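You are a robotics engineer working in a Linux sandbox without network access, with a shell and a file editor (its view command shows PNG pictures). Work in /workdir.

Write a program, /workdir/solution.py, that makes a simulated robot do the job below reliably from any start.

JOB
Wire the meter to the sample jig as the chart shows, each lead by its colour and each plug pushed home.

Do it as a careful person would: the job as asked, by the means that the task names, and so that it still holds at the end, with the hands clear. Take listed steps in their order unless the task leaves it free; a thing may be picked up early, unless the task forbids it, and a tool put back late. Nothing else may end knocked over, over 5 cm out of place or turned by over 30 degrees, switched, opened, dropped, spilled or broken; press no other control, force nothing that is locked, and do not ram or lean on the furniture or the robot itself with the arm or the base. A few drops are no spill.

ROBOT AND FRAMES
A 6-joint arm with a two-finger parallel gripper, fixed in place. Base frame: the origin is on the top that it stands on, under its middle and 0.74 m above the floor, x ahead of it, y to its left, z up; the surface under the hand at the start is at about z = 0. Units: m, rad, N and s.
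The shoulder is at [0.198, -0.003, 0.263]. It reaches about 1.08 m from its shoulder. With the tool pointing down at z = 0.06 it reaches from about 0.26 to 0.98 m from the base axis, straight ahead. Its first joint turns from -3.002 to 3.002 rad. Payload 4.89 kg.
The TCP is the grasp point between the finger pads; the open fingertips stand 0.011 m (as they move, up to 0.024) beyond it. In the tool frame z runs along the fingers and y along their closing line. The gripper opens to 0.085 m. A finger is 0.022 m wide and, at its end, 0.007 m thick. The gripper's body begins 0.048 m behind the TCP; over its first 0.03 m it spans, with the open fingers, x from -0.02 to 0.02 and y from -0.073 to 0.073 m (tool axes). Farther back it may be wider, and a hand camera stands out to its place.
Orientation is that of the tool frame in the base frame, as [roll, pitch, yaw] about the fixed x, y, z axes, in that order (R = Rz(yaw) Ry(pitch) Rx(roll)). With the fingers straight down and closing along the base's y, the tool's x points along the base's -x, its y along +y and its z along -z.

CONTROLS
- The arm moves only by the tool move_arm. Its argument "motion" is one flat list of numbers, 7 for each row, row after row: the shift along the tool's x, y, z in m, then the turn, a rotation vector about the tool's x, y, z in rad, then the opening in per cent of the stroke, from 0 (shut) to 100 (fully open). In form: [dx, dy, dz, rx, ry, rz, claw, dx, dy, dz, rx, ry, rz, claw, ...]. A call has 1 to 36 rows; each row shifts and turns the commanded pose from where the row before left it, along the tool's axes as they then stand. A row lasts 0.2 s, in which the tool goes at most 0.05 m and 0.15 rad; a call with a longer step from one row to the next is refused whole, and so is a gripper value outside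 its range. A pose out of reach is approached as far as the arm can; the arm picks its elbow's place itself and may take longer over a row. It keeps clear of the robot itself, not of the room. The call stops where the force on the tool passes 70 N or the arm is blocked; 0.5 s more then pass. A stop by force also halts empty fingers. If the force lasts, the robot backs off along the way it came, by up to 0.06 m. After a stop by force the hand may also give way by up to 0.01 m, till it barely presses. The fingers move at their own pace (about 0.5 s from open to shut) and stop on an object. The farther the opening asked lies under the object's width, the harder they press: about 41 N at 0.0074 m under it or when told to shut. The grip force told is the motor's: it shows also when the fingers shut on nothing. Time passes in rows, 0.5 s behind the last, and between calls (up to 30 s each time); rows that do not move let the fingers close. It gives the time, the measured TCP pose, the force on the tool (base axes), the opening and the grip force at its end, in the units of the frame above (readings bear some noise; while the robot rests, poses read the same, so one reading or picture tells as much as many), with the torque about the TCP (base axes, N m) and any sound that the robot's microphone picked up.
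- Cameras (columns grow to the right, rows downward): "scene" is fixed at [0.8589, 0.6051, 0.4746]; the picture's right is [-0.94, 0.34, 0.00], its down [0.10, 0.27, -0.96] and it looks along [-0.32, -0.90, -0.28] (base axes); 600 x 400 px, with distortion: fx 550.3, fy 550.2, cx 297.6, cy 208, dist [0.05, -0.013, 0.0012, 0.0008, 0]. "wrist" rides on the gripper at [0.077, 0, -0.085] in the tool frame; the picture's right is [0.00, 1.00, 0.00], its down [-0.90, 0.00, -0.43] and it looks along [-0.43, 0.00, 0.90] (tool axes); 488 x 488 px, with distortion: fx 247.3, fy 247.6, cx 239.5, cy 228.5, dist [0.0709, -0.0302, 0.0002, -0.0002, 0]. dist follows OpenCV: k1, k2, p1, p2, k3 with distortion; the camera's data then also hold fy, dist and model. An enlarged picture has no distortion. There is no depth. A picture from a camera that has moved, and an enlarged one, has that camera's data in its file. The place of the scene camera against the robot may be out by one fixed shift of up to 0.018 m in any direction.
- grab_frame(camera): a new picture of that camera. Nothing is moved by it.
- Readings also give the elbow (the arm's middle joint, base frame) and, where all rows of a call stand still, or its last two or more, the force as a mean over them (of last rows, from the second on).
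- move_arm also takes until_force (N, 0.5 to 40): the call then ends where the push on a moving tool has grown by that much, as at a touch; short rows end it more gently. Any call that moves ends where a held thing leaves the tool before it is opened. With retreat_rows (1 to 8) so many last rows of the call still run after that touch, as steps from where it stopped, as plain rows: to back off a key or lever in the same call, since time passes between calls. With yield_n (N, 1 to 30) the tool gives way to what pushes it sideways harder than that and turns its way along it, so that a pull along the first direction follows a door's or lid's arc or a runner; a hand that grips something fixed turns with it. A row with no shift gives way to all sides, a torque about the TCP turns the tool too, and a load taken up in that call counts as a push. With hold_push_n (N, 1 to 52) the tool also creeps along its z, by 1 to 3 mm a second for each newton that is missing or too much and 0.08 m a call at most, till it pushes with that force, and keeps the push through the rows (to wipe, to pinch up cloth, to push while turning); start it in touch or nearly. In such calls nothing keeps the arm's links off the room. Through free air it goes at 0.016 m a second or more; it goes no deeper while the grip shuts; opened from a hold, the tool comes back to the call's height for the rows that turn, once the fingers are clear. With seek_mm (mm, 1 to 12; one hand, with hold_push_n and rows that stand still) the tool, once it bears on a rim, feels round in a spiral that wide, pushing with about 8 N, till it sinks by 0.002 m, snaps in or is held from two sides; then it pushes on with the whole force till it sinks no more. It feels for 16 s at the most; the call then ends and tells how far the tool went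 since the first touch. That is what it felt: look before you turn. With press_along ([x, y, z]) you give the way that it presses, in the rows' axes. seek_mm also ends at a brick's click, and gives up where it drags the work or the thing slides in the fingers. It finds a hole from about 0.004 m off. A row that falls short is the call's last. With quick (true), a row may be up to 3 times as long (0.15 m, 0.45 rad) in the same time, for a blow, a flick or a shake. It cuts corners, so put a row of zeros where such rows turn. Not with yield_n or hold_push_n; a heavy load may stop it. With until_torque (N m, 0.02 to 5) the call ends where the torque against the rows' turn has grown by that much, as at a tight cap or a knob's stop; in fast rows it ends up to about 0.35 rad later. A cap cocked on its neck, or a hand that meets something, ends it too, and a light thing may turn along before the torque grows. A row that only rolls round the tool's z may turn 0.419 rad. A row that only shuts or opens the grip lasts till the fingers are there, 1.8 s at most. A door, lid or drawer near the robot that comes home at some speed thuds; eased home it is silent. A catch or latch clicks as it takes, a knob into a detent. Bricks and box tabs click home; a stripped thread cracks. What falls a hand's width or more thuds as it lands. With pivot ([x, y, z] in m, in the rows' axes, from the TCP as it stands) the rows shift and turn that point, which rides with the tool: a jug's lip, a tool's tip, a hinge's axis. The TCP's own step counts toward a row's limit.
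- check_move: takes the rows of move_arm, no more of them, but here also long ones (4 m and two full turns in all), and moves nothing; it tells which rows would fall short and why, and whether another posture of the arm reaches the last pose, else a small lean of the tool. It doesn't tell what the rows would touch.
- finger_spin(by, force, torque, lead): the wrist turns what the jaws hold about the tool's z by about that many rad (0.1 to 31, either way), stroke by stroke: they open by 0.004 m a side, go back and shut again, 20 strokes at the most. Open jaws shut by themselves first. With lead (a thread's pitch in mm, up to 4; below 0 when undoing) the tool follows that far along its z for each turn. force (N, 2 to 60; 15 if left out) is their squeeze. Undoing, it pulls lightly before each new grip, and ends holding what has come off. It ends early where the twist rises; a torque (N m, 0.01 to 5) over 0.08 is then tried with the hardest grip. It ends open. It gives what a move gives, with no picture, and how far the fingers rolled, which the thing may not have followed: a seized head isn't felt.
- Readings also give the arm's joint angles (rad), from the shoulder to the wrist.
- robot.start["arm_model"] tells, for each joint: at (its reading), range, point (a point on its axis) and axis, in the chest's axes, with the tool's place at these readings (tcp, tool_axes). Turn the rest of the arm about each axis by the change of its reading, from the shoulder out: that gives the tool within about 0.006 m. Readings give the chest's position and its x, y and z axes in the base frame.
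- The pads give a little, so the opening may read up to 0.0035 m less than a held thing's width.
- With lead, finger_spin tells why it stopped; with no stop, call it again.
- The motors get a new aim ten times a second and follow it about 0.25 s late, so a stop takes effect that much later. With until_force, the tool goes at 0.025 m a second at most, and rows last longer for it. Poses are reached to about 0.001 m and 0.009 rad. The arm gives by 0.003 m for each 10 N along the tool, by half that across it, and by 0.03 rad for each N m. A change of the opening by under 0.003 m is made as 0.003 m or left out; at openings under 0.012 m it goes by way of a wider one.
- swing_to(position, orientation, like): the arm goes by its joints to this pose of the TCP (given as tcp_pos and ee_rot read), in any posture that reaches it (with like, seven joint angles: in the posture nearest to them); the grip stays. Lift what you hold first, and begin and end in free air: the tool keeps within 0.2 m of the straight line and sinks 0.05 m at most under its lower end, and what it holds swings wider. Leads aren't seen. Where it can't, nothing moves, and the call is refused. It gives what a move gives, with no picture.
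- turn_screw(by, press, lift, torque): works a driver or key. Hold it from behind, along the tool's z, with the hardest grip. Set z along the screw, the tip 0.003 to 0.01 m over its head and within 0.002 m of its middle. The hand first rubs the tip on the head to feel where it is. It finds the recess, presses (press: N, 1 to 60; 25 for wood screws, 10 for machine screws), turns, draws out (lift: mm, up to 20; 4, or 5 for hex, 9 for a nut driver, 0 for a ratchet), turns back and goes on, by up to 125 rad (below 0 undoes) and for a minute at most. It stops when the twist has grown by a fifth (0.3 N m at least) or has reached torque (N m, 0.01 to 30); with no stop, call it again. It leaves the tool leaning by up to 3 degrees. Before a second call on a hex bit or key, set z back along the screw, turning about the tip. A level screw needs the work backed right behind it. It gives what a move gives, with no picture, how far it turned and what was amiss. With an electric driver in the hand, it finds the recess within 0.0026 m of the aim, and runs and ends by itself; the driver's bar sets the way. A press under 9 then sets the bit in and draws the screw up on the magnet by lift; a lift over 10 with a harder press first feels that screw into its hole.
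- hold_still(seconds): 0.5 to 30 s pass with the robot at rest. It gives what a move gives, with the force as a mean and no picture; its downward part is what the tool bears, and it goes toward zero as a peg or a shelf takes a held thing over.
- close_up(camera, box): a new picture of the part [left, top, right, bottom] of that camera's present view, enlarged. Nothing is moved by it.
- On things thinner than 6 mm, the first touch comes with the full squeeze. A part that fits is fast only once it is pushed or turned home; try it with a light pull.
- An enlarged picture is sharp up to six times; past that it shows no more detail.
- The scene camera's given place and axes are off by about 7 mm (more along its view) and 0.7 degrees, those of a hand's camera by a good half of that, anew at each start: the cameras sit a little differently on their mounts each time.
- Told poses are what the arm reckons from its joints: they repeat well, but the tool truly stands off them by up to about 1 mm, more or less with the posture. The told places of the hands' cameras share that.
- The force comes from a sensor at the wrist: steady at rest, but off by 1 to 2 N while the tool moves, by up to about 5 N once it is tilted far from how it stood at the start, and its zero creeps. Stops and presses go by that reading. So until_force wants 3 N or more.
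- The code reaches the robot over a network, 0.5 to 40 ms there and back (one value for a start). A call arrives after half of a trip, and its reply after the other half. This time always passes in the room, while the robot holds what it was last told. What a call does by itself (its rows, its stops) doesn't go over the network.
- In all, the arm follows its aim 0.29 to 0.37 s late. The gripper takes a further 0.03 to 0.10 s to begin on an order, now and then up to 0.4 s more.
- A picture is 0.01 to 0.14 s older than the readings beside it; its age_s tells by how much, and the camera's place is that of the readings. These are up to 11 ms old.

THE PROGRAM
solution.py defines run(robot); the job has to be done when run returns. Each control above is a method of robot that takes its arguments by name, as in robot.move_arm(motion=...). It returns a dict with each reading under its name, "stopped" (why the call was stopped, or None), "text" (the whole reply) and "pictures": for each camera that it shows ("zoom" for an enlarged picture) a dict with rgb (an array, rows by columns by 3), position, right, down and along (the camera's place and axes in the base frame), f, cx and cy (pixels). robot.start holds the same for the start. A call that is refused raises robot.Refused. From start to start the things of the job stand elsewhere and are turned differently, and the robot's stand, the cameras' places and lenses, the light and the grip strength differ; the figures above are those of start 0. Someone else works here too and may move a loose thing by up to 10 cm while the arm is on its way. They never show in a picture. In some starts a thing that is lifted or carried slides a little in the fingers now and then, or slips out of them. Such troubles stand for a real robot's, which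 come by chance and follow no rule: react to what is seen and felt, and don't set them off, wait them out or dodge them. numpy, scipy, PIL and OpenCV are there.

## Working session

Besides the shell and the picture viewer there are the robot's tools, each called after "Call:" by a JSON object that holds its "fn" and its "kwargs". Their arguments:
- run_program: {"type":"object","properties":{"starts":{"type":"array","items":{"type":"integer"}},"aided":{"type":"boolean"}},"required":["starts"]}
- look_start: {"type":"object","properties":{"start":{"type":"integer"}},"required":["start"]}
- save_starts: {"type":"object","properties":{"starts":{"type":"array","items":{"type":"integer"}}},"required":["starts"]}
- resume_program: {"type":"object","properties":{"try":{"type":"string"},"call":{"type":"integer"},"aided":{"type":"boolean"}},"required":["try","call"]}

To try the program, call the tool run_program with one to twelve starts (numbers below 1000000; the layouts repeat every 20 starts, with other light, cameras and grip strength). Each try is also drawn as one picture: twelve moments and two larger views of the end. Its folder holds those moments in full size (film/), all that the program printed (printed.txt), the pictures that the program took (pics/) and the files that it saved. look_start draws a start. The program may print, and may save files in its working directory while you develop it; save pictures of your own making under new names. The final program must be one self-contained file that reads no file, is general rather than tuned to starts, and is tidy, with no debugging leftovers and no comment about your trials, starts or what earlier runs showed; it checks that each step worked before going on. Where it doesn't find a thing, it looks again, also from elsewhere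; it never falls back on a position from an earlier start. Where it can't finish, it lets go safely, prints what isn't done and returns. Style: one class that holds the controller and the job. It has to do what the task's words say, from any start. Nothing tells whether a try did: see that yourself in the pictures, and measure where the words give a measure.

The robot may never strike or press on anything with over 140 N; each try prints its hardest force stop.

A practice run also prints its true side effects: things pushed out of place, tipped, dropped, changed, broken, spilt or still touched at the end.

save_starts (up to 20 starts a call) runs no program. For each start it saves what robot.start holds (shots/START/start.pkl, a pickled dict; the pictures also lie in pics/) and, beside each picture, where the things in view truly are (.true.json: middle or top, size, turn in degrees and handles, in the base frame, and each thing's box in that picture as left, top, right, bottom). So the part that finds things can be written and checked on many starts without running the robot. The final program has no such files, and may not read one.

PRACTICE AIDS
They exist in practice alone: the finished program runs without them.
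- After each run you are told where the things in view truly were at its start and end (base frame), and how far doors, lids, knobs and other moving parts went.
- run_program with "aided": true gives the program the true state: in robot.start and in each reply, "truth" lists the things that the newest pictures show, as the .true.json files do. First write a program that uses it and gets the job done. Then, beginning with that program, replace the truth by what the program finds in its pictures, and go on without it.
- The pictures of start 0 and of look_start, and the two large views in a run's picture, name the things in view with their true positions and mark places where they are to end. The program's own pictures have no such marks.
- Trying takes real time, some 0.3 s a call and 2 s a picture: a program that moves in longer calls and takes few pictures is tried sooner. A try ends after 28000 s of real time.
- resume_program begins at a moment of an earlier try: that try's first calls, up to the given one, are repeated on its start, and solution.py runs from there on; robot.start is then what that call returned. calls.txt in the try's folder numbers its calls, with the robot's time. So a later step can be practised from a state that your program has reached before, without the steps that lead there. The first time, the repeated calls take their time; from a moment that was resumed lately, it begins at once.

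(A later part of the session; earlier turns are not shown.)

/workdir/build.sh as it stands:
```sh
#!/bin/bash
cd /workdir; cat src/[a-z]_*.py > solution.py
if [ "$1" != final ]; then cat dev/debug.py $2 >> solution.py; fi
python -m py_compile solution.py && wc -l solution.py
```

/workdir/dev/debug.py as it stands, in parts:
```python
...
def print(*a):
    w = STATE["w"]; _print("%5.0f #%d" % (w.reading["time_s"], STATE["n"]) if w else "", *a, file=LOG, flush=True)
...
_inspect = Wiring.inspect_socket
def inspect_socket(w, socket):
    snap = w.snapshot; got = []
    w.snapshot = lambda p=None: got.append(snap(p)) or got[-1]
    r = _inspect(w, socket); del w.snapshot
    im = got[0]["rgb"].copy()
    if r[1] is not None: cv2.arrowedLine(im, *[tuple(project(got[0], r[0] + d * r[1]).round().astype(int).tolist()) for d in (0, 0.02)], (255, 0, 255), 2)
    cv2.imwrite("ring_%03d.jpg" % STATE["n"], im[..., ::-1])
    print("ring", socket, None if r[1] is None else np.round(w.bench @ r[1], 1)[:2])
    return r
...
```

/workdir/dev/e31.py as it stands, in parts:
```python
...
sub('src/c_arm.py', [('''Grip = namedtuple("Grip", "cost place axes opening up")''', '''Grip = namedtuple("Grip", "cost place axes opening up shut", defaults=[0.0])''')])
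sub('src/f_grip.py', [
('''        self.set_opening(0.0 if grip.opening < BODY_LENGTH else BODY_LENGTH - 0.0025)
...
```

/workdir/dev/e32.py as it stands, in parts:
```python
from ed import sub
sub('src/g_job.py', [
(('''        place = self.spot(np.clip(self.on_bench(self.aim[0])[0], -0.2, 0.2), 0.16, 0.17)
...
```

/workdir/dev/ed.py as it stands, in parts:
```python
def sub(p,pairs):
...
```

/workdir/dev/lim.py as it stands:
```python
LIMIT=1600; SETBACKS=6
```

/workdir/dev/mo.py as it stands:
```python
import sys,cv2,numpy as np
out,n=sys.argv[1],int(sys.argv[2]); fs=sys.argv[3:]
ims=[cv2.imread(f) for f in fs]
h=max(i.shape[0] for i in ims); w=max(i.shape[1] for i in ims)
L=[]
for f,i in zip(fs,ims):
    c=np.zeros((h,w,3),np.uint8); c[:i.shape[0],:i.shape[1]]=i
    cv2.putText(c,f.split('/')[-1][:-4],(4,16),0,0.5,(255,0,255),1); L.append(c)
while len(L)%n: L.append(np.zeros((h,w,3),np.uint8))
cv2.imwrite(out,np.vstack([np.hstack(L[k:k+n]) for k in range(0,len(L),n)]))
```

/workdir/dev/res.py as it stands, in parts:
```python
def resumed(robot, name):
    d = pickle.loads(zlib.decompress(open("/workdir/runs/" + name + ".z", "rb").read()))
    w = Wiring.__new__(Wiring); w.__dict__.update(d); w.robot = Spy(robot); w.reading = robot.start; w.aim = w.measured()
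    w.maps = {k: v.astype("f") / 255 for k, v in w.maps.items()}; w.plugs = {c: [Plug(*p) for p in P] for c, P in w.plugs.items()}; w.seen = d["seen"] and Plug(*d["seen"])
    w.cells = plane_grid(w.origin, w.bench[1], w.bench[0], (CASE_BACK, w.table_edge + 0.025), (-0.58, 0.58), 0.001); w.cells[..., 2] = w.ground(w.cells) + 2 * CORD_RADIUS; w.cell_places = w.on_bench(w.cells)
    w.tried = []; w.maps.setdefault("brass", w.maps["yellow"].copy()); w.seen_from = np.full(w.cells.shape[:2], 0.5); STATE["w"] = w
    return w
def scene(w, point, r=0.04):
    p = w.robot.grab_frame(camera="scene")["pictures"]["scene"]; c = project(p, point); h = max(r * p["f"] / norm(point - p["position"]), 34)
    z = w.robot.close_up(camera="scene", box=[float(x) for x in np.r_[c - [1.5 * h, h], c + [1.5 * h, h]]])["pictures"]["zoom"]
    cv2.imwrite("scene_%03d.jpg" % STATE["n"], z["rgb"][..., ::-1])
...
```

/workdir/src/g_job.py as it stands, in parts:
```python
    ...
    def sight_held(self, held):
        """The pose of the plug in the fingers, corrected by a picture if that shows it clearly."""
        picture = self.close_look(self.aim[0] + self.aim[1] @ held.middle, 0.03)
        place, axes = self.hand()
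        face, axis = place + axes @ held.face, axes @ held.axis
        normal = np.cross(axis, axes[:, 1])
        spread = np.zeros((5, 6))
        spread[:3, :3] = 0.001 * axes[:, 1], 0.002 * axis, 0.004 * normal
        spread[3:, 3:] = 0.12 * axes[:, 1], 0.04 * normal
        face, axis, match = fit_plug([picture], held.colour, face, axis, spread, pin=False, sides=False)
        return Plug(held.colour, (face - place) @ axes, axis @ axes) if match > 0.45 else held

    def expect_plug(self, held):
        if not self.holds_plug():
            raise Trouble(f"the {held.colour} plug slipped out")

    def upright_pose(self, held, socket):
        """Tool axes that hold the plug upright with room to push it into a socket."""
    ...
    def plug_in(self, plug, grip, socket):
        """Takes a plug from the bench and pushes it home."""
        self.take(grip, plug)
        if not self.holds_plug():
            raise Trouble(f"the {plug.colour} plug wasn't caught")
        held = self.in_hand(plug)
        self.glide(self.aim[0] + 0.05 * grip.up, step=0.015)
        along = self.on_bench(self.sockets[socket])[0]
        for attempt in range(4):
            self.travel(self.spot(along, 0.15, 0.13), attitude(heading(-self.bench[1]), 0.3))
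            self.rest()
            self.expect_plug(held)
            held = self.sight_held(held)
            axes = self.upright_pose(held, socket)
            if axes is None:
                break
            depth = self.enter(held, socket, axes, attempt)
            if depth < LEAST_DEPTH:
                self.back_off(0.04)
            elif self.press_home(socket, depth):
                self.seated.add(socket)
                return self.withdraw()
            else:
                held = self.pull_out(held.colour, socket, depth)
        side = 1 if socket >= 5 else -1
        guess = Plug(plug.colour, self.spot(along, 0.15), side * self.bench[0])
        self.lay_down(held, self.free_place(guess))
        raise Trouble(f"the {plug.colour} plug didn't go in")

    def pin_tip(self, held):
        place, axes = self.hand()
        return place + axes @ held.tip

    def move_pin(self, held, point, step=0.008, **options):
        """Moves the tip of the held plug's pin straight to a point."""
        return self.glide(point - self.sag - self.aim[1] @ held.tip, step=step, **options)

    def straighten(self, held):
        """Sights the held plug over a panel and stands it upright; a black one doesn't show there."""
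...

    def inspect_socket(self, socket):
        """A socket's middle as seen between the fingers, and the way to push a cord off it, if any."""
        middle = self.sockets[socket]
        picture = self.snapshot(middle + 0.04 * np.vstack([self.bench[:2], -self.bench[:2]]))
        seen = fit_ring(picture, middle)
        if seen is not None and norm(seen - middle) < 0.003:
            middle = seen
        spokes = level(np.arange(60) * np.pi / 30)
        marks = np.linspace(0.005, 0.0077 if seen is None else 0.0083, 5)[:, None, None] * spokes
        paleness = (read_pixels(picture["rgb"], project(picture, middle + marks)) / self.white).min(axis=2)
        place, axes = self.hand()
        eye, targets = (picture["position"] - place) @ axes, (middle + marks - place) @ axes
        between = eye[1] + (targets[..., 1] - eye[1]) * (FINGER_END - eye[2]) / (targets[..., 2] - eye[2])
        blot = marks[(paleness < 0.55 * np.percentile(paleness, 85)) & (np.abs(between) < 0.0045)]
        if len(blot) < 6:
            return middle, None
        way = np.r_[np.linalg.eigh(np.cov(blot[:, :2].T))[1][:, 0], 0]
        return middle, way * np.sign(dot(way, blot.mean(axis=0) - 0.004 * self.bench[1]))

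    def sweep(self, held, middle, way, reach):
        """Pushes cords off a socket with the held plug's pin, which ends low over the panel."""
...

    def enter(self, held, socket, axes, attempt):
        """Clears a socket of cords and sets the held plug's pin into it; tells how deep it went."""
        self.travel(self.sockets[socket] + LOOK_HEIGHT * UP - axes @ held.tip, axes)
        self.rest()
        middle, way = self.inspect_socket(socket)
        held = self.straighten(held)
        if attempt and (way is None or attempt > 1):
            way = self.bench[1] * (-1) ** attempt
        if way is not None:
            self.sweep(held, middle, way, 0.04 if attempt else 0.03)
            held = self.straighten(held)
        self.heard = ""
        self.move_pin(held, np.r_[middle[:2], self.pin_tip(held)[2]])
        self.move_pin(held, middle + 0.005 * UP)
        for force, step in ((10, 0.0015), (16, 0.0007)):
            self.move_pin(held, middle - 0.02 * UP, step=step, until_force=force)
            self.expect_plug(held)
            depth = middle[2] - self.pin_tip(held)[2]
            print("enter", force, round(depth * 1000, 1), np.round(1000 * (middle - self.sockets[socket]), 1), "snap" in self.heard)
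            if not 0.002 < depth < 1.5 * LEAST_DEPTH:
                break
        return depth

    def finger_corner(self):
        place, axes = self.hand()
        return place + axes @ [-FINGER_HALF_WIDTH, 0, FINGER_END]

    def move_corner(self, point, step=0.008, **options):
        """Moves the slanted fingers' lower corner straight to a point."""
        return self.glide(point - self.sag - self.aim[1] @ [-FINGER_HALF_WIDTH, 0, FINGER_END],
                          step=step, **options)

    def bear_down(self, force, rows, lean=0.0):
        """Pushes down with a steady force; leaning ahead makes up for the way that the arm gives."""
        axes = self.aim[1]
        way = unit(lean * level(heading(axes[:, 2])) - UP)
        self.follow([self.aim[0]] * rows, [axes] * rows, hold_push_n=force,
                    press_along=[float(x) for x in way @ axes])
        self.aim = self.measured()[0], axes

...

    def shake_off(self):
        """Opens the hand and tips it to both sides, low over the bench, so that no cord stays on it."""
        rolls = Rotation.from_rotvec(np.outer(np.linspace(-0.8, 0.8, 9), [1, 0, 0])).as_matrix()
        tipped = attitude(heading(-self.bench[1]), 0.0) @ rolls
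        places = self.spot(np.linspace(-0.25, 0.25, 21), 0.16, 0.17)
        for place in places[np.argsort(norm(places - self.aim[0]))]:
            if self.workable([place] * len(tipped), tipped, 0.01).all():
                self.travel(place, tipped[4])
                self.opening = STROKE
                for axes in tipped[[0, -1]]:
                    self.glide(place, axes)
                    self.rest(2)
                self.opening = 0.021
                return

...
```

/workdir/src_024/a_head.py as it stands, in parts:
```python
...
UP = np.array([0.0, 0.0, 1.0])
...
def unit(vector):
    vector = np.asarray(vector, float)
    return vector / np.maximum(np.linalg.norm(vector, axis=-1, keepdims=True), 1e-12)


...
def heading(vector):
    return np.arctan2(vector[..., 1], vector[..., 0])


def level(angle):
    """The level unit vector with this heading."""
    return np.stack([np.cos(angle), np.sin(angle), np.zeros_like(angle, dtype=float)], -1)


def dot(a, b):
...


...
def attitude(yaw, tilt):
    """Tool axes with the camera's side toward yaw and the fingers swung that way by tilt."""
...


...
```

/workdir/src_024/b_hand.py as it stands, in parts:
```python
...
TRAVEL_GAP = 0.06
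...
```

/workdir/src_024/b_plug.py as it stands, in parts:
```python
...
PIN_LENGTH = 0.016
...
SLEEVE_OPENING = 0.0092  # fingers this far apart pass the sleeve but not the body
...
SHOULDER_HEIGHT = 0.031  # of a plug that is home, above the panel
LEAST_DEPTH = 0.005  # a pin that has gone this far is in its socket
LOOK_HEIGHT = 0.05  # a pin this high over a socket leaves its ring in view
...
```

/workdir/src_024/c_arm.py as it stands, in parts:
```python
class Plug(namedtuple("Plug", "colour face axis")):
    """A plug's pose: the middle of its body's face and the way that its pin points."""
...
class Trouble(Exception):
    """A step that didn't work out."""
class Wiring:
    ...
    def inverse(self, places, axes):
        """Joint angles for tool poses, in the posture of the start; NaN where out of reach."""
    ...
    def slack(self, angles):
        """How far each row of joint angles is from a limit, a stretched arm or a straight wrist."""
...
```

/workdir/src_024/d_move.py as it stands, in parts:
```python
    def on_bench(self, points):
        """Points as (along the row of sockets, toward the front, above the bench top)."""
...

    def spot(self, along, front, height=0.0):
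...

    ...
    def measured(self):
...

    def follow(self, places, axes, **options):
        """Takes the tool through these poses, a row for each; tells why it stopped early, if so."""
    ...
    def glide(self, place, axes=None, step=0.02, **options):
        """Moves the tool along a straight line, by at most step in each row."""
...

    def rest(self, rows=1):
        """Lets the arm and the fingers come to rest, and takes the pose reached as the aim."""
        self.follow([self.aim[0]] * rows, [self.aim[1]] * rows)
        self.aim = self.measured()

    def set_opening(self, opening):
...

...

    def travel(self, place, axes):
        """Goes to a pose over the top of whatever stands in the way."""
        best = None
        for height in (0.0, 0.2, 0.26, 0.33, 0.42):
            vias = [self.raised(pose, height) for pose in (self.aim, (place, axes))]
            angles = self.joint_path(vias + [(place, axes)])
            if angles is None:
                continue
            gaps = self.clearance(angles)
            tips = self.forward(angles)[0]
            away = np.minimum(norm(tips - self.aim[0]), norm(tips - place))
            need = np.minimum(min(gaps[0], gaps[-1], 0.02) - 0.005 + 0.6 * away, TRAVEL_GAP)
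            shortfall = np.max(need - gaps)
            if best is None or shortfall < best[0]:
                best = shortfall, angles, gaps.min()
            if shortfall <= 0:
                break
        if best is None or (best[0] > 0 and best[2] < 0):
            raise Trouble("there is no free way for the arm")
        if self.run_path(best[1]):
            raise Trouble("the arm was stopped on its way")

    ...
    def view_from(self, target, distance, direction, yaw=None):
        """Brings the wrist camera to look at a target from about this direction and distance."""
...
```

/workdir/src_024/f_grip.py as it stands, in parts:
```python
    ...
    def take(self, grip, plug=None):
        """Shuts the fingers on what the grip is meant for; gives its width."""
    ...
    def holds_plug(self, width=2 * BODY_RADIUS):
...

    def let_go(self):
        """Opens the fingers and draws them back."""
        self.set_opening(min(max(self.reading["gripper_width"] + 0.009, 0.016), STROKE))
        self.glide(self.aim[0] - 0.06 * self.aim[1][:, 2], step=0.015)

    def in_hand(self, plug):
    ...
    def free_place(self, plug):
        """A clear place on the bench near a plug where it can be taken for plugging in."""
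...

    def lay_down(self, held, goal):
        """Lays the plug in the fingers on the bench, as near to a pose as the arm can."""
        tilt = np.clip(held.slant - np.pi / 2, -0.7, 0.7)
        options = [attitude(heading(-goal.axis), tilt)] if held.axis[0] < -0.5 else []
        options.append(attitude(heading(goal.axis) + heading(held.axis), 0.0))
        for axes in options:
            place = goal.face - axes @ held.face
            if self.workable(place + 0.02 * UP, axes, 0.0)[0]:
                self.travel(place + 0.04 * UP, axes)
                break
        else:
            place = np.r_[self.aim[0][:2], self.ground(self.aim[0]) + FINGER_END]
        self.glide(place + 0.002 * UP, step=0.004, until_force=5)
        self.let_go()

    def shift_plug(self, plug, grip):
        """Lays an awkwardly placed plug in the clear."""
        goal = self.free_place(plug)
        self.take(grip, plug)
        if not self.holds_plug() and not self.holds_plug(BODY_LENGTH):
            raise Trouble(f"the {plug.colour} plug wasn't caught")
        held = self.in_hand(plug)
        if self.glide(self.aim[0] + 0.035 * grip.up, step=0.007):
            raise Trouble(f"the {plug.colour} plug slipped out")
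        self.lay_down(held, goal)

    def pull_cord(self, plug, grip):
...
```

View /tmp/m.jpg

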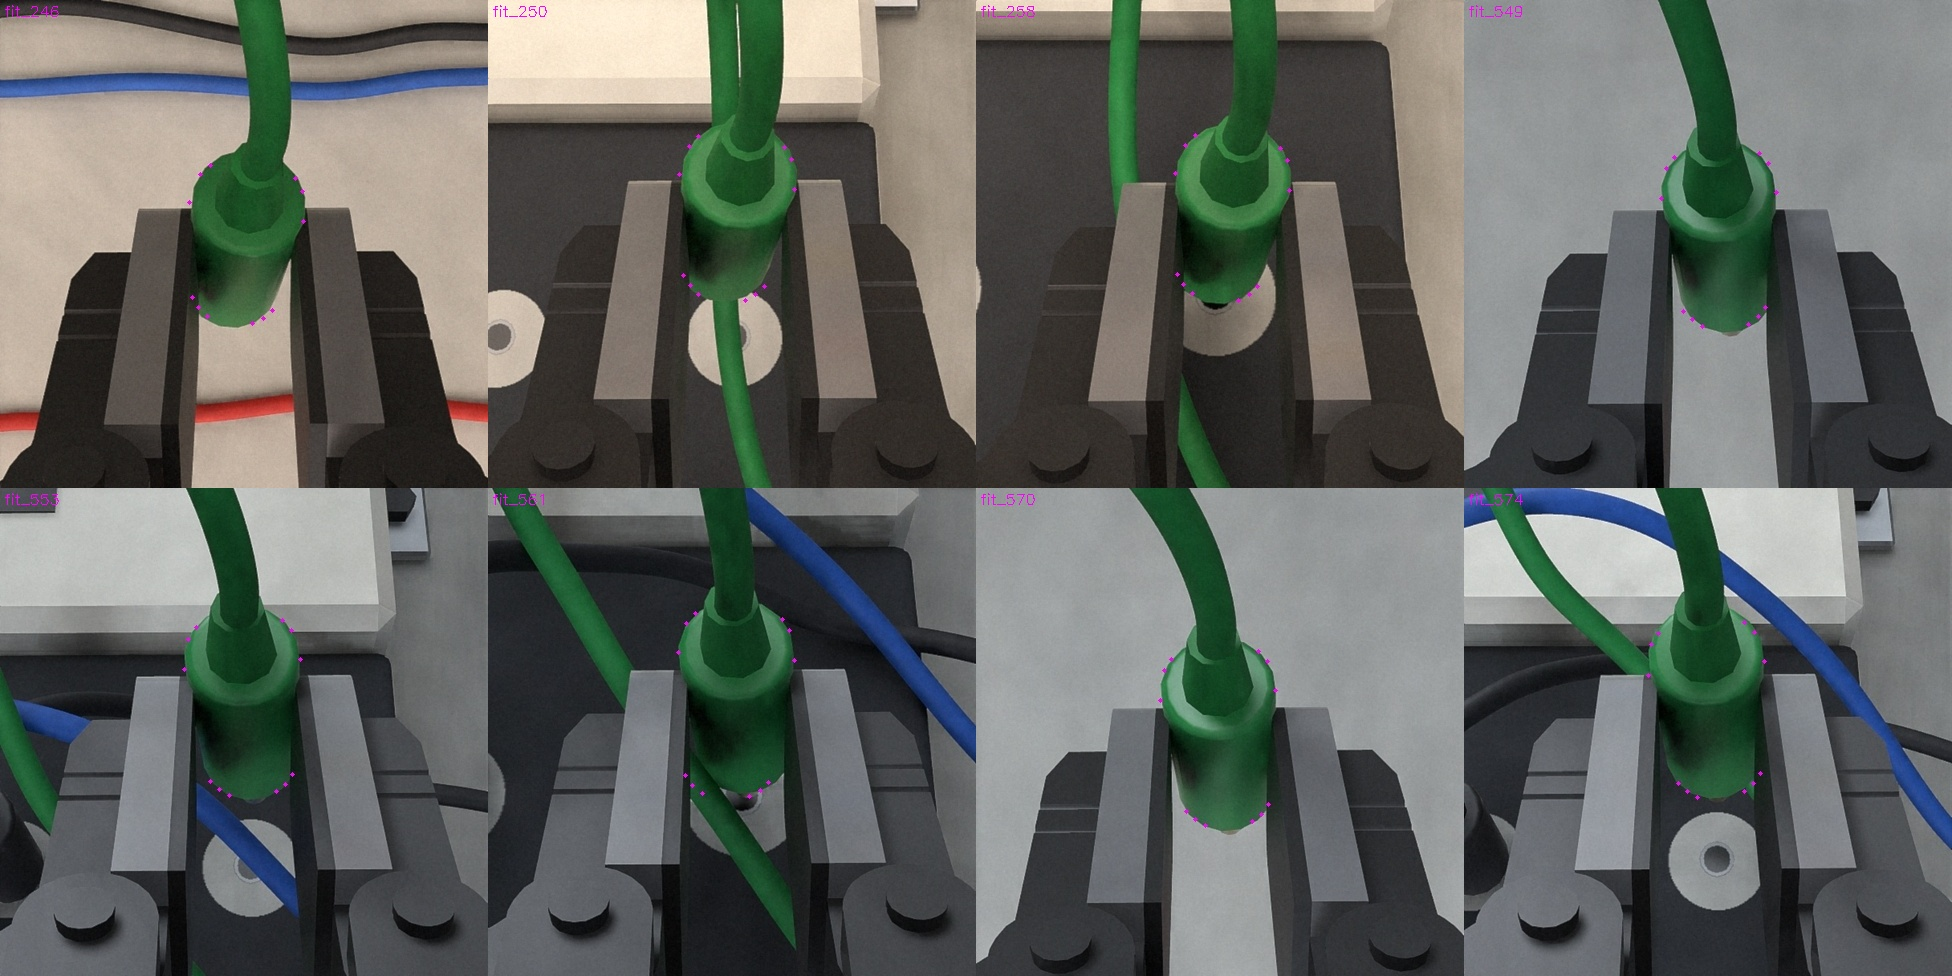

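```bash
cd /workdir && cat > dev/e33.py <<'EOF'
from ed import sub
sub('src/g_job.py', [
('''        face, axis = place + axes @ held.face, axes @ held.axis
        normal =''', '''        face, axis = place + axes @ (held.face * [1, 0, 1]), axes @ unit(held.axis * [1, 0, 1])
        normal ='''),
(('''        along = self.on_bench(self.sockets[socket])[0]
        for attempt in range(4):''', '''    def pin_tip('''), '''        along = self.on_bench(self.sockets[socket])[0]
        for attempt, aside in enumerate((0, 0.05, -0.04, 0.025)):
            self.travel(self.spot(along + aside, 0.15, 0.13), attitude(heading(-self.bench[1]), 0.3))
            self.rest()
            self.expect_plug(held)
            held = self.sight_held(held)
            axes = self.upright_pose(held, socket)
            if axes is None:
                break
            depth = self.enter(held, socket, axes, attempt)
            if depth < LEAST_DEPTH:
                self.back_off(0.04)
                continue
            if not self.press_home(socket, PIN_LENGTH - depth):
                if self.pull_out(held, socket):
                    continue
                if not self.press_home(socket, 0.0):
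                    self.doubtful.add(plug.colour)
            self.seated.add(socket)
            self.set_opening(0.021)
            return self.back_off(0.0)
        side = 1 if socket >= 5 else -1
        guess = Plug(plug.colour, self.spot(along, 0.15), side * self.bench[0])
        self.lay_down(held, self.free_place(guess), TRAVEL_GAP)
        raise Trouble(f"the {plug.colour} plug didn't go in")

'''),
(("    def enter(", "    def finger_corner("), '''    def wiggle(self, held, point):
        """Moves the pin out from a point and back, four ways, so that cords hooked under the plug spring free."""
        self.move_pin(held, np.r_[point[:2], self.pin_tip(held)[2]])
        self.move_pin(held, point)
        place, axes = self.aim
        stroke = np.array([1, 2, 3, 3, 2, 1, 0, 0])[:, None] * 0.004
        places = np.vstack([place + stroke * way for way in (*-self.bench[:2], *self.bench[:2])])
        self.follow(places, [axes] * len(places), until_force=5)

    def enter(self, held, socket, axes, attempt):
        """Clears a socket of cords and sets the held plug's pin into it; tells how deep it went."""
        self.travel(self.sockets[socket] + LOOK_HEIGHT * UP - axes @ held.tip, axes)
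        self.rest()
        middle, way = self.inspect_socket(socket)
        held = self.straighten(held)
        if attempt and (way is None or attempt > 1):
            way = self.bench[1] * (-1) ** attempt
        if way is not None:
            self.sweep(held, middle, way, 0.04 if attempt else 0.03)
        self.wiggle(held, middle + 0.0035 * UP)
        if way is not None:
            held = self.straighten(held)
        self.heard = ""
        self.move_pin(held, middle + 0.004 * UP)
        for force, step in ((10, 0.0015), (16, 0.0007)):
            self.move_pin(held, middle - 0.02 * UP, step=step, until_force=force)
            self.expect_plug(held)
            depth = middle[2] - self.pin_tip(held)[2]
            print("enter", force, round(depth * 1000, 1), np.round(1000 * (middle - self.sockets[socket]), 1), "snap" in self.heard)
            if not 0.002 < depth < 1.5 * LEAST_DEPTH:
                break
        return depth

'''),
(("    def bear_down(", "    def shake_off("), '''    def bear_down(self, socket, force, rows, lean=0.0):
        """Pushes down on a plug with a steady force; tells how far above home the fingers then stand.

        Leaning the push ahead makes up for the way that the arm gives.
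        """
        axes = self.aim[1]
        way = unit(lean * level(heading(axes[:, 2])) - UP)
        self.follow([self.aim[0]] * rows, [axes] * rows, hold_push_n=force,
                    press_along=[float(x) for x in way @ axes])
        self.aim = self.measured()[0], axes
        print("press", force, self.reading["gripper_width"], round((self.finger_corner()[2] - self.sockets[socket][2] - SHOULDER_HEIGHT) * 1000, 1), self.reading["wrist_force"], "snap" in self.heard)
        return self.finger_corner()[2] - self.sockets[socket][2] - SHOULDER_HEIGHT

    def feel_shoulder(self, socket, least):
        """Sets the fingers on the shoulder of a plug that stands in its socket; tells how far above home."""
        shoulder = self.sockets[socket] + SHOULDER_HEIGHT * UP
        ahead = level(heading(self.aim[1][:, 2]))
        for height in np.arange(least + 0.004, PIN_LENGTH + 0.004, 0.003):
            self.set_opening(0.019)
            corner = self.finger_corner()
            corner += ahead * (dot(shoulder - corner, ahead) + 0.001)
            self.move_corner(np.r_[corner[:2], shoulder[2] + height])
            self.set_opening(SLEEVE_OPENING)
            if not self.holds_plug():
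                break
        return self.bear_down(socket, 5, 3)

    def press_home(self, socket, standing):
        """Presses on the shoulder of a plug that stands in its socket; tells whether it is home.

        It is when it has snapped in, sits low, and doesn't spring back as it would off a cord under it.
        """
        for least in (standing, 0.0, 0.0):
            self.feel_shoulder(socket, least)
            self.set_opening(0.0)
            _, pressed, eased = (self.bear_down(socket, force, 6, 0.2) for force in (32, 50, 3))
            self.glide(self.aim[0] + 0.002 * UP)
            if "snap" in self.heard and abs(eased) < 0.003 and eased - pressed < 0.0008:
                return True
        return False

    def back_off(self, rise):
        """Raises the hand, then draws it out along its fingers from under any cord."""
        self.glide(self.aim[0] + rise * UP, step=0.006)
        self.draw_back(0.1 - rise)

    def pull_out(self, held, socket):
        """Takes a plug that won't go home as it was held before, and pulls; tells whether it came out."""
        face = self.sockets[socket] + (self.feel_shoulder(socket, 0.0) + 0.002) * UP
        self.glide(self.aim[0] + 0.002 * UP)
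        self.set_opening(0.019)
        self.move_pin(held, face - PIN_LENGTH * UP, step=0.003, until_force=8)
        self.set_opening(0.0)
        for _ in range(6):
            print("pull", self.reading["gripper_width"], self.reading["wrist_force"], self.pin_tip(held)[2] - self.sockets[socket][2])
            if not self.holds_plug():
                return False
            self.glide(self.aim[0] + 0.004 * UP, step=0.002)
        self.back_off(0.02)
        return True

'''),
])
sub('src/d_move.py', [
('''    def rest(self, rows=1):''', '''    def draw_back(self, distance):
        """Draws the hand back along its fingers, as far as the arm's reach allows."""
        places = self.aim[0] - np.linspace(0, distance, 11)[1:, None] * self.aim[1][:, 2]
        reached = np.cumprod(self.slack(self.inverse(places, [self.aim[1]] * len(places))) > -0.1).sum()
        if reached:
            self.glide(places[reached - 1], step=0.014)

    def rest(self, rows=1):'''),
('''    def travel(self, place, axes):
        """Goes to a pose over the top of whatever stands in the way."""''', '''    def travel(self, place, axes, gap=TRAVEL_GAP):
        """Goes to a pose over the top of whatever stands in the way, keeping a gap from it."""'''),
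('''0.6 * away, TRAVEL_GAP)''', '''0.6 * away, gap)'''),
])
sub('src/f_grip.py', [
('''        self.glide(self.aim[0] - 0.06 * self.aim[1][:, 2], step=0.015)
''', '''        self.draw_back(0.06)
'''),
('''    def lay_down(self, held, goal):''', '''    def lay_down(self, held, goal, gap):'''),
('''self.travel(place + 0.04 * UP, axes)''', '''self.travel(place + 0.03 * UP, axes, gap)'''),
('''        self.lay_down(held, goal)
''', '''        self.lay_down(held, goal, 0.005)
'''),
])
EOF
cd dev && python e33.py && cd .. && cat > dev/x5.py <<'EOF'
def experiment(robot):
    late = robot.start["time_s"] > 500
    w = resumed(robot, "024_start57/state_559" if late else "024_start57/state_154"); w.opening = 0.0
    socket = 7 if late else 2; colour = "green" if late else "blue"
    t = np.radians(55); held = Plug(colour, np.array([-0.0105, 0.0, 0.034]), np.array([-np.sin(t), 0, np.cos(t)]))
    middle = w.sockets[socket]; look = lambda: scene(w, middle + 0.025 * UP, 0.06)
    look()
    wig = w.wiggle
    def wiggle(held, point):
        w.move_pin(held, point); look(); wig(held, point); look()
    w.wiggle = wiggle
    depth = w.enter(held, socket, w.aim[1], 0); look()
    print(w.press_home(socket, PIN_LENGTH - depth)); look()
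    r = w.pull_out(held, socket); print(r); look()
    if r:
        w.travel(w.spot(w.on_bench(middle)[0], 0.15, 0.13), attitude(heading(-w.bench[1]), 0.3)); w.rest(); w.expect_plug(held); w.sight_held(held)
    else:
        print(w.press_home(socket, 0.0)); look()
EOF
./build.sh dev "dev/lim.py dev/res.py dev/x5.py"
```

```text
1683 solution.py
```

Call:
{"fn": "resume_program", "kwargs": {"try": "024_start57", "call": 166}}

```text
start 57: the program ran to its end; ended at 288 s after 51 calls; force stops 0; side effects: rt blue lead a is still touched; picture: runs/026_start57/film.png
truly, at the start (base frame, m): red lead middle [0.607, -0.478, 0.003]; red plug middle [0.615, -0.746, 0.007], turned -7.0 degrees; red plug middle [0.599, -0.21, 0.007], turned -114.0 degrees; yellow lead middle [0.553, -0.276, 0.003]; yellow plug middle [0.549, -0.544, 0.006], turned -1.0 degrees; yellow plug middle [0.555, -0.008, 0.006], turned 180.0 degrees; blue lead middle [0.518, -0.462, 0.003]; blue plug middle [0.504, -0.729, 0.006], turned -3.0 degrees; blue plug middle [0.531, -0.194, 0.006], turned 178.0 degrees; black lead middle [0.454, -0.427, 0.003]; black plug middle [0.412, -0.692, 0.006], turned -18.0 degrees; black plug middle [0.489, -0.162, 0.006], turned 171.0 degrees; green lead middle [0.48, -0.33, 0.003]; green plug middle [0.446, -0.596, 0.007], turned -180.0 degrees; green plug middle [0.515, -0.064, 0.007], turned -154.0 degrees
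truly, at the end (base frame, m): red lead middle [0.607, -0.478, 0.003]; red plug middle [0.615, -0.746, 0.007], turned -9.0 degrees; red plug middle [0.599, -0.21, 0.007], turned -116.0 degrees; yellow lead middle [0.396, -0.392, 0.06]; yellow plug middle [0.38, -0.545, 0.062], turned 137.0 degrees; yellow plug middle [0.38, -0.245, 0.062], turned 11.0 degrees; blue lead middle [0.463, -0.39, 0.063]; blue plug middle [0.525, -0.5, 0.104], turned 168.0 degrees; blue plug middle [0.532, -0.176, 0.007], turned 170.0 degrees; black lead middle [0.454, -0.428, 0.003]; black plug middle [0.413, -0.692, 0.007], turned 176.0 degrees; black plug middle [0.489, -0.162, 0.007], turned 176.0 degrees; green lead middle [0.48, -0.33, 0.003]; green plug middle [0.446, -0.596, 0.007], turned 180.0 degrees; green plug middle [0.515, -0.064, 0.007], turned -156.0 degrees
```

Call:
{"fn": "resume_program", "kwargs": {"try": "024_start57", "call": 571}}

```text
start 57: the program ran to its end; ended at 884 s after 70 calls; force stops 0; side effects: rt green lead b is still touched; picture: runs/027_start57/film.png
truly, at the start (base frame, m): red lead middle [0.607, -0.478, 0.003]; red plug middle [0.615, -0.746, 0.007], turned -7.0 degrees; red plug middle [0.599, -0.21, 0.007], turned -114.0 degrees; yellow lead middle [0.553, -0.276, 0.003]; yellow plug middle [0.549, -0.544, 0.006], turned -1.0 degrees; yellow plug middle [0.555, -0.008, 0.006], turned 180.0 degrees; blue lead middle [0.518, -0.462, 0.003]; blue plug middle [0.504, -0.729, 0.006], turned -3.0 degrees; blue plug middle [0.531, -0.194, 0.006], turned 178.0 degrees; black lead middle [0.454, -0.427, 0.003]; black plug middle [0.412, -0.692, 0.006], turned -18.0 degrees; black plug middle [0.489, -0.162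, 0.006], turned 171.0 degrees; green lead middle [0.48, -0.33, 0.003]; green plug middle [0.446, -0.596, 0.007], turned -180.0 degrees; green plug middle [0.515, -0.064, 0.007], turned -154.0 degrees
truly, at the end (base frame, m): red lead middle [0.344, -0.418, 0.099]; red plug middle [0.38, -0.59, 0.062], turned 178.0 degrees; red plug middle [0.38, -0.29, 0.062], turned -58.0 degrees; yellow lead middle [0.388, -0.392, 0.062]; yellow plug middle [0.38, -0.245, 0.062], turned 11.0 degrees; blue lead middle [0.32, -0.337, 0.105]; blue plug middle [0.38, -0.155, 0.062], turned 29.0 degrees; black lead middle [0.39, -0.318, 0.081]; black plug middle [0.38, -0.11, 0.062], turned -116.0 degrees; green lead middle [0.422, -0.288, 0.095]; green plug middle [0.525, -0.2, 0.105], turned -24.0 degrees
```

```bash
cd /workdir; cat runs/026_start57/log.txt runs/027_start57/log.txt | cut -c1-140; python dev/mo.py /tmp/m.jpg 4 runs/026_start57/scene_*.jpg runs/027_start57/scene_*.jpg; python -c "
import cv2; i=cv2.imread('/tmp/m.jpg'); cv2.imwrite('/tmp/m.jpg',cv2.resize(i,None,fx=0.8,fy=0.8,interpolation=cv2.INTER_AREA))"
```

```text
  233 #5 ring 2 None
  233 #6 sight_held held(blue f=[-10.4  -0.4  34.3] tilt=54.1) m0.72
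  249 #17 enter 10 10.9 [0.4 0.1 0. ] False
  254 #23 press 5 0.0068 7.5 [0.4, -0.9, 2.9] False
  256 #25 press 32 0.0073 2.5 [3.1, 2.9, 30.6] True
  258 #26 press 50 0.0077 -0.5 [4.8, 6.6, 50.2] True
  260 #27 press 3 0.0077 -0.4 [1.5, -1.2, 3.0] True
  261 #28 True
  270 #34 press 5 0.0088 -0.0 [0.2, -1.1, 2.8] True
  275 #38 pull 0.0128 [-0.1, -1.2, 1.2] -0.013098232926719279
  276 #39 pull 0.0128 [2.2, -3.1, -12.0] -0.01273099214019558
  277 #40 pull 0.0128 [0.6, 0.7, -2.4] -0.005425537826423764
  277 #41 !! ['heard: pop']
  278 #41 pull 0.0128 [0.3, 0.4, 0.0] -0.0010832035140866045
  280 #42 pull 0.0128 [-0.2, -0.2, 0.1] 0.0027377985967132618
  281 #43 pull 0.0128 [0.1, -0.6, -0.4] 0.0066377985967132624
  285 #46 True
  288 #51 sight_held held(blue f=[-11.4   0.   34.3] tilt=52.0) m0.69
  806 #5 ring 7 None
  806 #6 sight_held held(green f=[-10.7   0.3  33.5] tilt=54.6) m0.73
  821 #17 enter 10 7.2 [0.3 0.1 0. ] False
  825 #18 enter 16 10.7 [0.3 0.1 0. ] False
  830 #24 press 5 0.0092 5.6 [0.5, -0.8, 0.9] False
  832 #26 press 32 0.0077 1.9 [1.3, 1.9, 29.2] False
  834 #27 press 50 0.0077 1.9 [1.5, 2.0, 49.7] True
  836 #28 press 3 0.0077 3.3 [0.4, -0.3, 1.5] True
  843 #33 press 5 0.0088 3.6 [-0.2, -0.2, 4.0] True
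  846 #35 press 32 0.0077 2.1 [2.0, 1.8, 32.3] True
  847 #36 press 50 0.0077 1.7 [2.3, 3.8, 50.3] True
  849 #37 press 3 0.0077 3.2 [-0.4, -0.4, 4.0] True
  854 #42 press 5 0.0092 3.1 [-0.2, 0.1, 4.6] True
  857 #44 press 32 0.0077 2.1 [2.0, 2.0, 31.9] True
  859 #45 press 50 0.0077 1.7 [1.8, 1.8, 49.6] True
  860 #46 press 3 0.0077 3.1 [-0.3, -0.5, 4.3] True
  861 #47 False
  865 #53 press 5 0.0092 3.3 [0.3, -0.4, 4.5] True
  871 #57 pull 0.0128 [-0.3, -1.1, 1.5] -0.010776765644557547
  872 #58 pull 0.0128 [0.7, -2.0, -4.8] -0.007683530894638475
  872 #59 !! ['heard: pop']
  873 #59 pull 0.0128 [1.1, -0.6, 0.0] -0.0025193648480313774
  874 #60 pull 0.0128 [0.3, -1.2, 0.1] 0.0014232343554424695
  876 #61 pull 0.0128 [0.9, -1.3, -0.2] 0.0051232343554424645
  877 #62 pull 0.0128 [0.5, -0.4, 0.0] 0.009223234355442471
  881 #65 True
  884 #70 sight_held held(green f=[-11.2   0.1  33.8] tilt=51.5) m0.73
```

View /tmp/m.jpg

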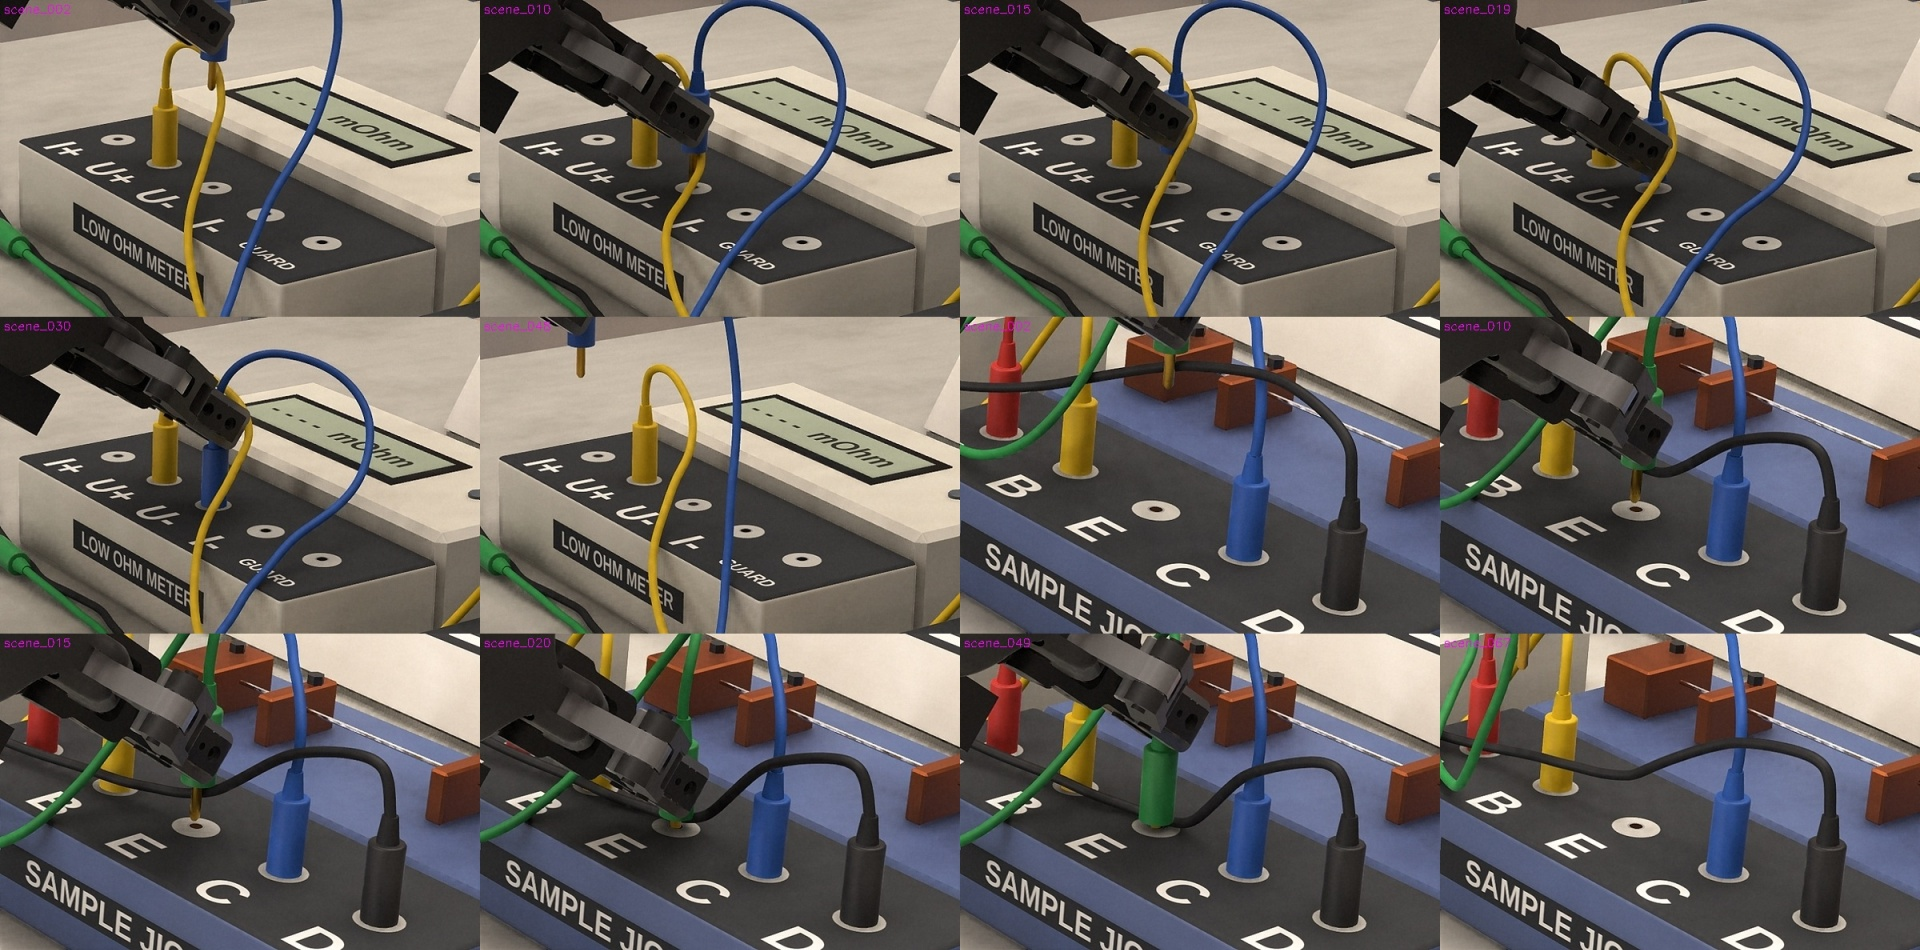

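```bash
cd /workdir && cat > dev/e34.py <<'EOF'
from ed import sub
sub('src/g_job.py', [
('''        """Takes a plug from the bench and pushes it home."""
        self.take(grip, plug)
''', '''        """Takes a plug from the bench and pushes it home."""
        overhead = None
        if self.view_from(self.sockets[socket], 0.28, UP, heading(-self.bench[1])):
            overhead = self.inspect_socket(socket, np.inf)[1]
        self.take(grip, plug)
'''),
('''self.enter(held, socket, axes, attempt)''', '''self.enter(held, socket, axes, overhead, attempt)'''),
('''    def inspect_socket(self, socket):
        """A socket's middle as seen between the fingers, and the way to push a cord off it, if any."""''',
'''    def inspect_socket(self, socket, window):
        """A socket's middle, and the way to push off a cord that crosses its ring, if any.

        window is the half width of the view that the fingers leave.
        """'''),
('''(np.abs(between) < 0.0045)''', '''(np.abs(between) < window)'''),
('''    def enter(self, held, socket, axes, attempt):
        """Clears a socket of cords and sets the held plug's pin into it; tells how deep it went."""''',
'''    def enter(self, held, socket, axes, overhead, attempt):
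        """Clears a socket of cords and sets the held plug's pin into it; tells how deep it went.

        overhead is the way to push a cord that was seen above the socket, if any.
        """'''),
('''        middle, way = self.inspect_socket(socket)
''', '''        middle, way = self.inspect_socket(socket, 0.0045)
        way = overhead if way is None else way
'''),
('''        stroke = np.array([1, 2, 3, 3, 2, 1, 0, 0])[:, None] * 0.004
        places = np.vstack([place + stroke * way for way in (*-self.bench[:2], *self.bench[:2])])
''', '''        stroke = np.array([1, 2, 3, 4, 4, 3, 2, 1, 0])[:, None] / 4
        places = np.vstack([place + stroke * (reach @ self.bench[:2])
                            for reach in ([-0.013, 0], [0.013, 0], [0, -0.016], [0, 0.022])])
'''),
])
sub('dev/debug.py', [('def inspect_socket(w, socket):','def inspect_socket(w, socket, window):'),('_inspect(w, socket)','_inspect(w, socket, window)'),
('cv2.imwrite("ring_%03d.jpg" % STATE["n"]','cv2.imwrite(("ring_%03d.jpg" if window < 1 else "top_%03d.jpg") % STATE["n"]'),('print("ring", socket','print("ring" if window < 1 else "top", socket')])
EOF
cd dev && python e34.py && cd .. && cat > dev/x5.py <<'EOF'
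def experiment(robot):
    w = resumed(robot, "024_start57/state_559"); w.opening = 0.0
    socket = 7; colour = "green"
    t = np.radians(55); held = Plug(colour, np.array([-0.0105, 0.0, 0.034]), np.array([-np.sin(t), 0, np.cos(t)]))
    middle = w.sockets[socket]; look = lambda: scene(w, middle + 0.025 * UP, 0.06)
    wig = w.wiggle
    def wiggle(held, point):
        w.move_pin(held, point); look(); wig(held, point); look()
    w.wiggle = wiggle
    depth = w.enter(held, socket, w.aim[1], -w.bench[1] if SWEEP else None, 0); look()
    print(w.press_home(socket, PIN_LENGTH - depth)); look()
SWEEP = True
EOF
./build.sh dev "dev/lim.py dev/res.py dev/x5.py"
```

```text
1688 solution.py
```

Call:
{"fn": "resume_program", "kwargs": {"try": "024_start57", "call": 571}}

```text
start 57: the program ran to its end; ended at 845 s after 36 calls; force stops 0; side effects: rt green lead b is still touched; picture: runs/028_start57/film.png
truly, at the start (base frame, m): red lead middle [0.607, -0.478, 0.003]; red plug middle [0.615, -0.746, 0.007], turned -7.0 degrees; red plug middle [0.599, -0.21, 0.007], turned -114.0 degrees; yellow lead middle [0.553, -0.276, 0.003]; yellow plug middle [0.549, -0.544, 0.006], turned -1.0 degrees; yellow plug middle [0.555, -0.008, 0.006], turned 180.0 degrees; blue lead middle [0.518, -0.462, 0.003]; blue plug middle [0.504, -0.729, 0.006], turned -3.0 degrees; blue plug middle [0.531, -0.194, 0.006], turned 178.0 degrees; black lead middle [0.454, -0.427, 0.003]; black plug middle [0.412, -0.692, 0.006], turned -18.0 degrees; black plug middle [0.489, -0.162, 0.006], turned 171.0 degrees; green lead middle [0.48, -0.33, 0.003]; green plug middle [0.446, -0.596, 0.007], turned -180.0 degrees; green plug middle [0.515, -0.064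, 0.007], turned -154.0 degrees
truly, at the end (base frame, m): red lead middle [0.344, -0.418, 0.099]; red plug middle [0.38, -0.59, 0.062], turned 178.0 degrees; red plug middle [0.38, -0.29, 0.062], turned -58.0 degrees; yellow lead middle [0.388, -0.392, 0.062]; yellow plug middle [0.38, -0.545, 0.062], turned 136.0 degrees; yellow plug middle [0.38, -0.245, 0.062], turned 11.0 degrees; blue lead middle [0.32, -0.338, 0.098]; blue plug middle [0.38, -0.5, 0.066], turned 173.0 degrees; blue plug middle [0.38, -0.155, 0.062], turned 29.0 degrees; black lead middle [0.385, -0.315, 0.093]; black plug middle [0.38, -0.455, 0.062], turned -179.0 degrees; black plug middle [0.38, -0.11, 0.062], turned -116.0 degrees; green lead middle [0.401, -0.295, 0.08]; green plug middle [0.38, -0.41, 0.062], turned 180.0 degrees; green plug middle [0.379, -0.2, 0.062], turned -21.0 degrees; wiring chart middle [0.024, -0.435, 0.133], turned 86.0 degrees
```

```bash
cd /workdir && sed -i 's/^SWEEP = True/SWEEP = False/' dev/x5.py && ./build.sh dev "dev/lim.py dev/res.py dev/x5.py"
```

```text
1688 solution.py
```

Call:
{"fn": "resume_program", "kwargs": {"try": "024_start57", "call": 571}}

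```text
start 57: the program ran to its end; ended at 839 s after 29 calls; force stops 0; side effects: rt green lead b is still touched; rt black lead is still touched; picture: runs/029_start57/film.png
truly, at the start (base frame, m): red lead middle [0.607, -0.478, 0.003]; red plug middle [0.615, -0.746, 0.007], turned -7.0 degrees; red plug middle [0.599, -0.21, 0.007], turned -114.0 degrees; yellow lead middle [0.553, -0.276, 0.003]; yellow plug middle [0.549, -0.544, 0.006], turned -1.0 degrees; yellow plug middle [0.555, -0.008, 0.006], turned 180.0 degrees; blue lead middle [0.518, -0.462, 0.003]; blue plug middle [0.504, -0.729, 0.006], turned -3.0 degrees; blue plug middle [0.531, -0.194, 0.006], turned 178.0 degrees; black lead middle [0.454, -0.427, 0.003]; black plug middle [0.412, -0.692, 0.006], turned -18.0 degrees; black plug middle [0.489, -0.162, 0.006], turned 171.0 degrees; green lead middle [0.48, -0.33, 0.003]; green plug middle [0.446, -0.596, 0.007], turned -180.0 degrees; green plug middle [0.515, -0.064, 0.007], turned -154.0 degrees
truly, at the end (base frame, m): red lead middle [0.344, -0.418, 0.099]; red plug middle [0.38, -0.59, 0.062], turned 178.0 degrees; red plug middle [0.38, -0.29, 0.062], turned -58.0 degrees; yellow lead middle [0.388, -0.392, 0.062]; yellow plug middle [0.38, -0.545, 0.062], turned 136.0 degrees; yellow plug middle [0.38, -0.245, 0.062], turned 11.0 degrees; blue lead middle [0.317, -0.339, 0.096]; blue plug middle [0.38, -0.5, 0.066], turned 173.0 degrees; blue plug middle [0.38, -0.155, 0.062], turned 29.0 degrees; black lead middle [0.386, -0.316, 0.087]; black plug middle [0.38, -0.455, 0.062], turned -179.0 degrees; black plug middle [0.38, -0.11, 0.062], turned -116.0 degrees; green lead middle [0.394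, -0.3, 0.084]; green plug middle [0.38, -0.41, 0.062], turned -180.0 degrees; green plug middle [0.38, -0.2, 0.062], turned -22.0 degrees; wiring chart middle [0.024, -0.435, 0.133], turned 86.0 degrees
```

```bash
cd /workdir; cat runs/028_start57/log.txt runs/029_start57/log.txt | cut -c1-140; python dev/mo.py /tmp/m.jpg 4 runs/028_start57/scene_*.jpg runs/029_start57/scene_*.jpg; python -c "
import cv2; i=cv2.imread('/tmp/m.jpg'); cv2.imwrite('/tmp/m.jpg',cv2.resize(i,None,fx=0.75,fy=0.75,interpolation=cv2.INTER_AREA))"
```

```text
  806 #3 ring 7 None
  806 #4 sight_held held(green f=[-10.5   0.2  33.5] tilt=54.3) m0.74
  828 #20 sight_held held(green f=[-10.5   0.1  33.2] tilt=54.6) m0.74
  833 #23 enter 10 10.0 [0.3 0.1 0. ] False
  838 #29 press 5 0.0092 6.6 [0.3, -0.7, 0.7] False
  841 #31 press 32 0.0073 0.8 [3.8, 0.5, 31.4] True
  842 #32 press 50 0.0077 -0.3 [5.3, 2.7, 50.0] True
  844 #33 press 3 0.0077 -0.3 [2.5, -1.7, 1.1] True
  845 #34 True
  806 #3 ring 7 None
  806 #4 sight_held held(green f=[-10.6   0.2  33.6] tilt=54.3) m0.74
  822 #15 enter 10 7.0 [0.3 0.1 0. ] False
  826 #16 enter 16 11.0 [0.3 0.1 0. ] False
  830 #22 press 5 0.0084 5.8 [0.4, -0.8, 0.9] False
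  833 #24 press 32 0.0077 0.0 [1.5, 2.3, 31.6] True
  835 #25 press 50 0.0077 -0.4 [2.7, 4.6, 50.8] True
  837 #26 press 3 0.0077 -0.3 [-0.1, 0.0, 5.6] True
  839 #27 True
```

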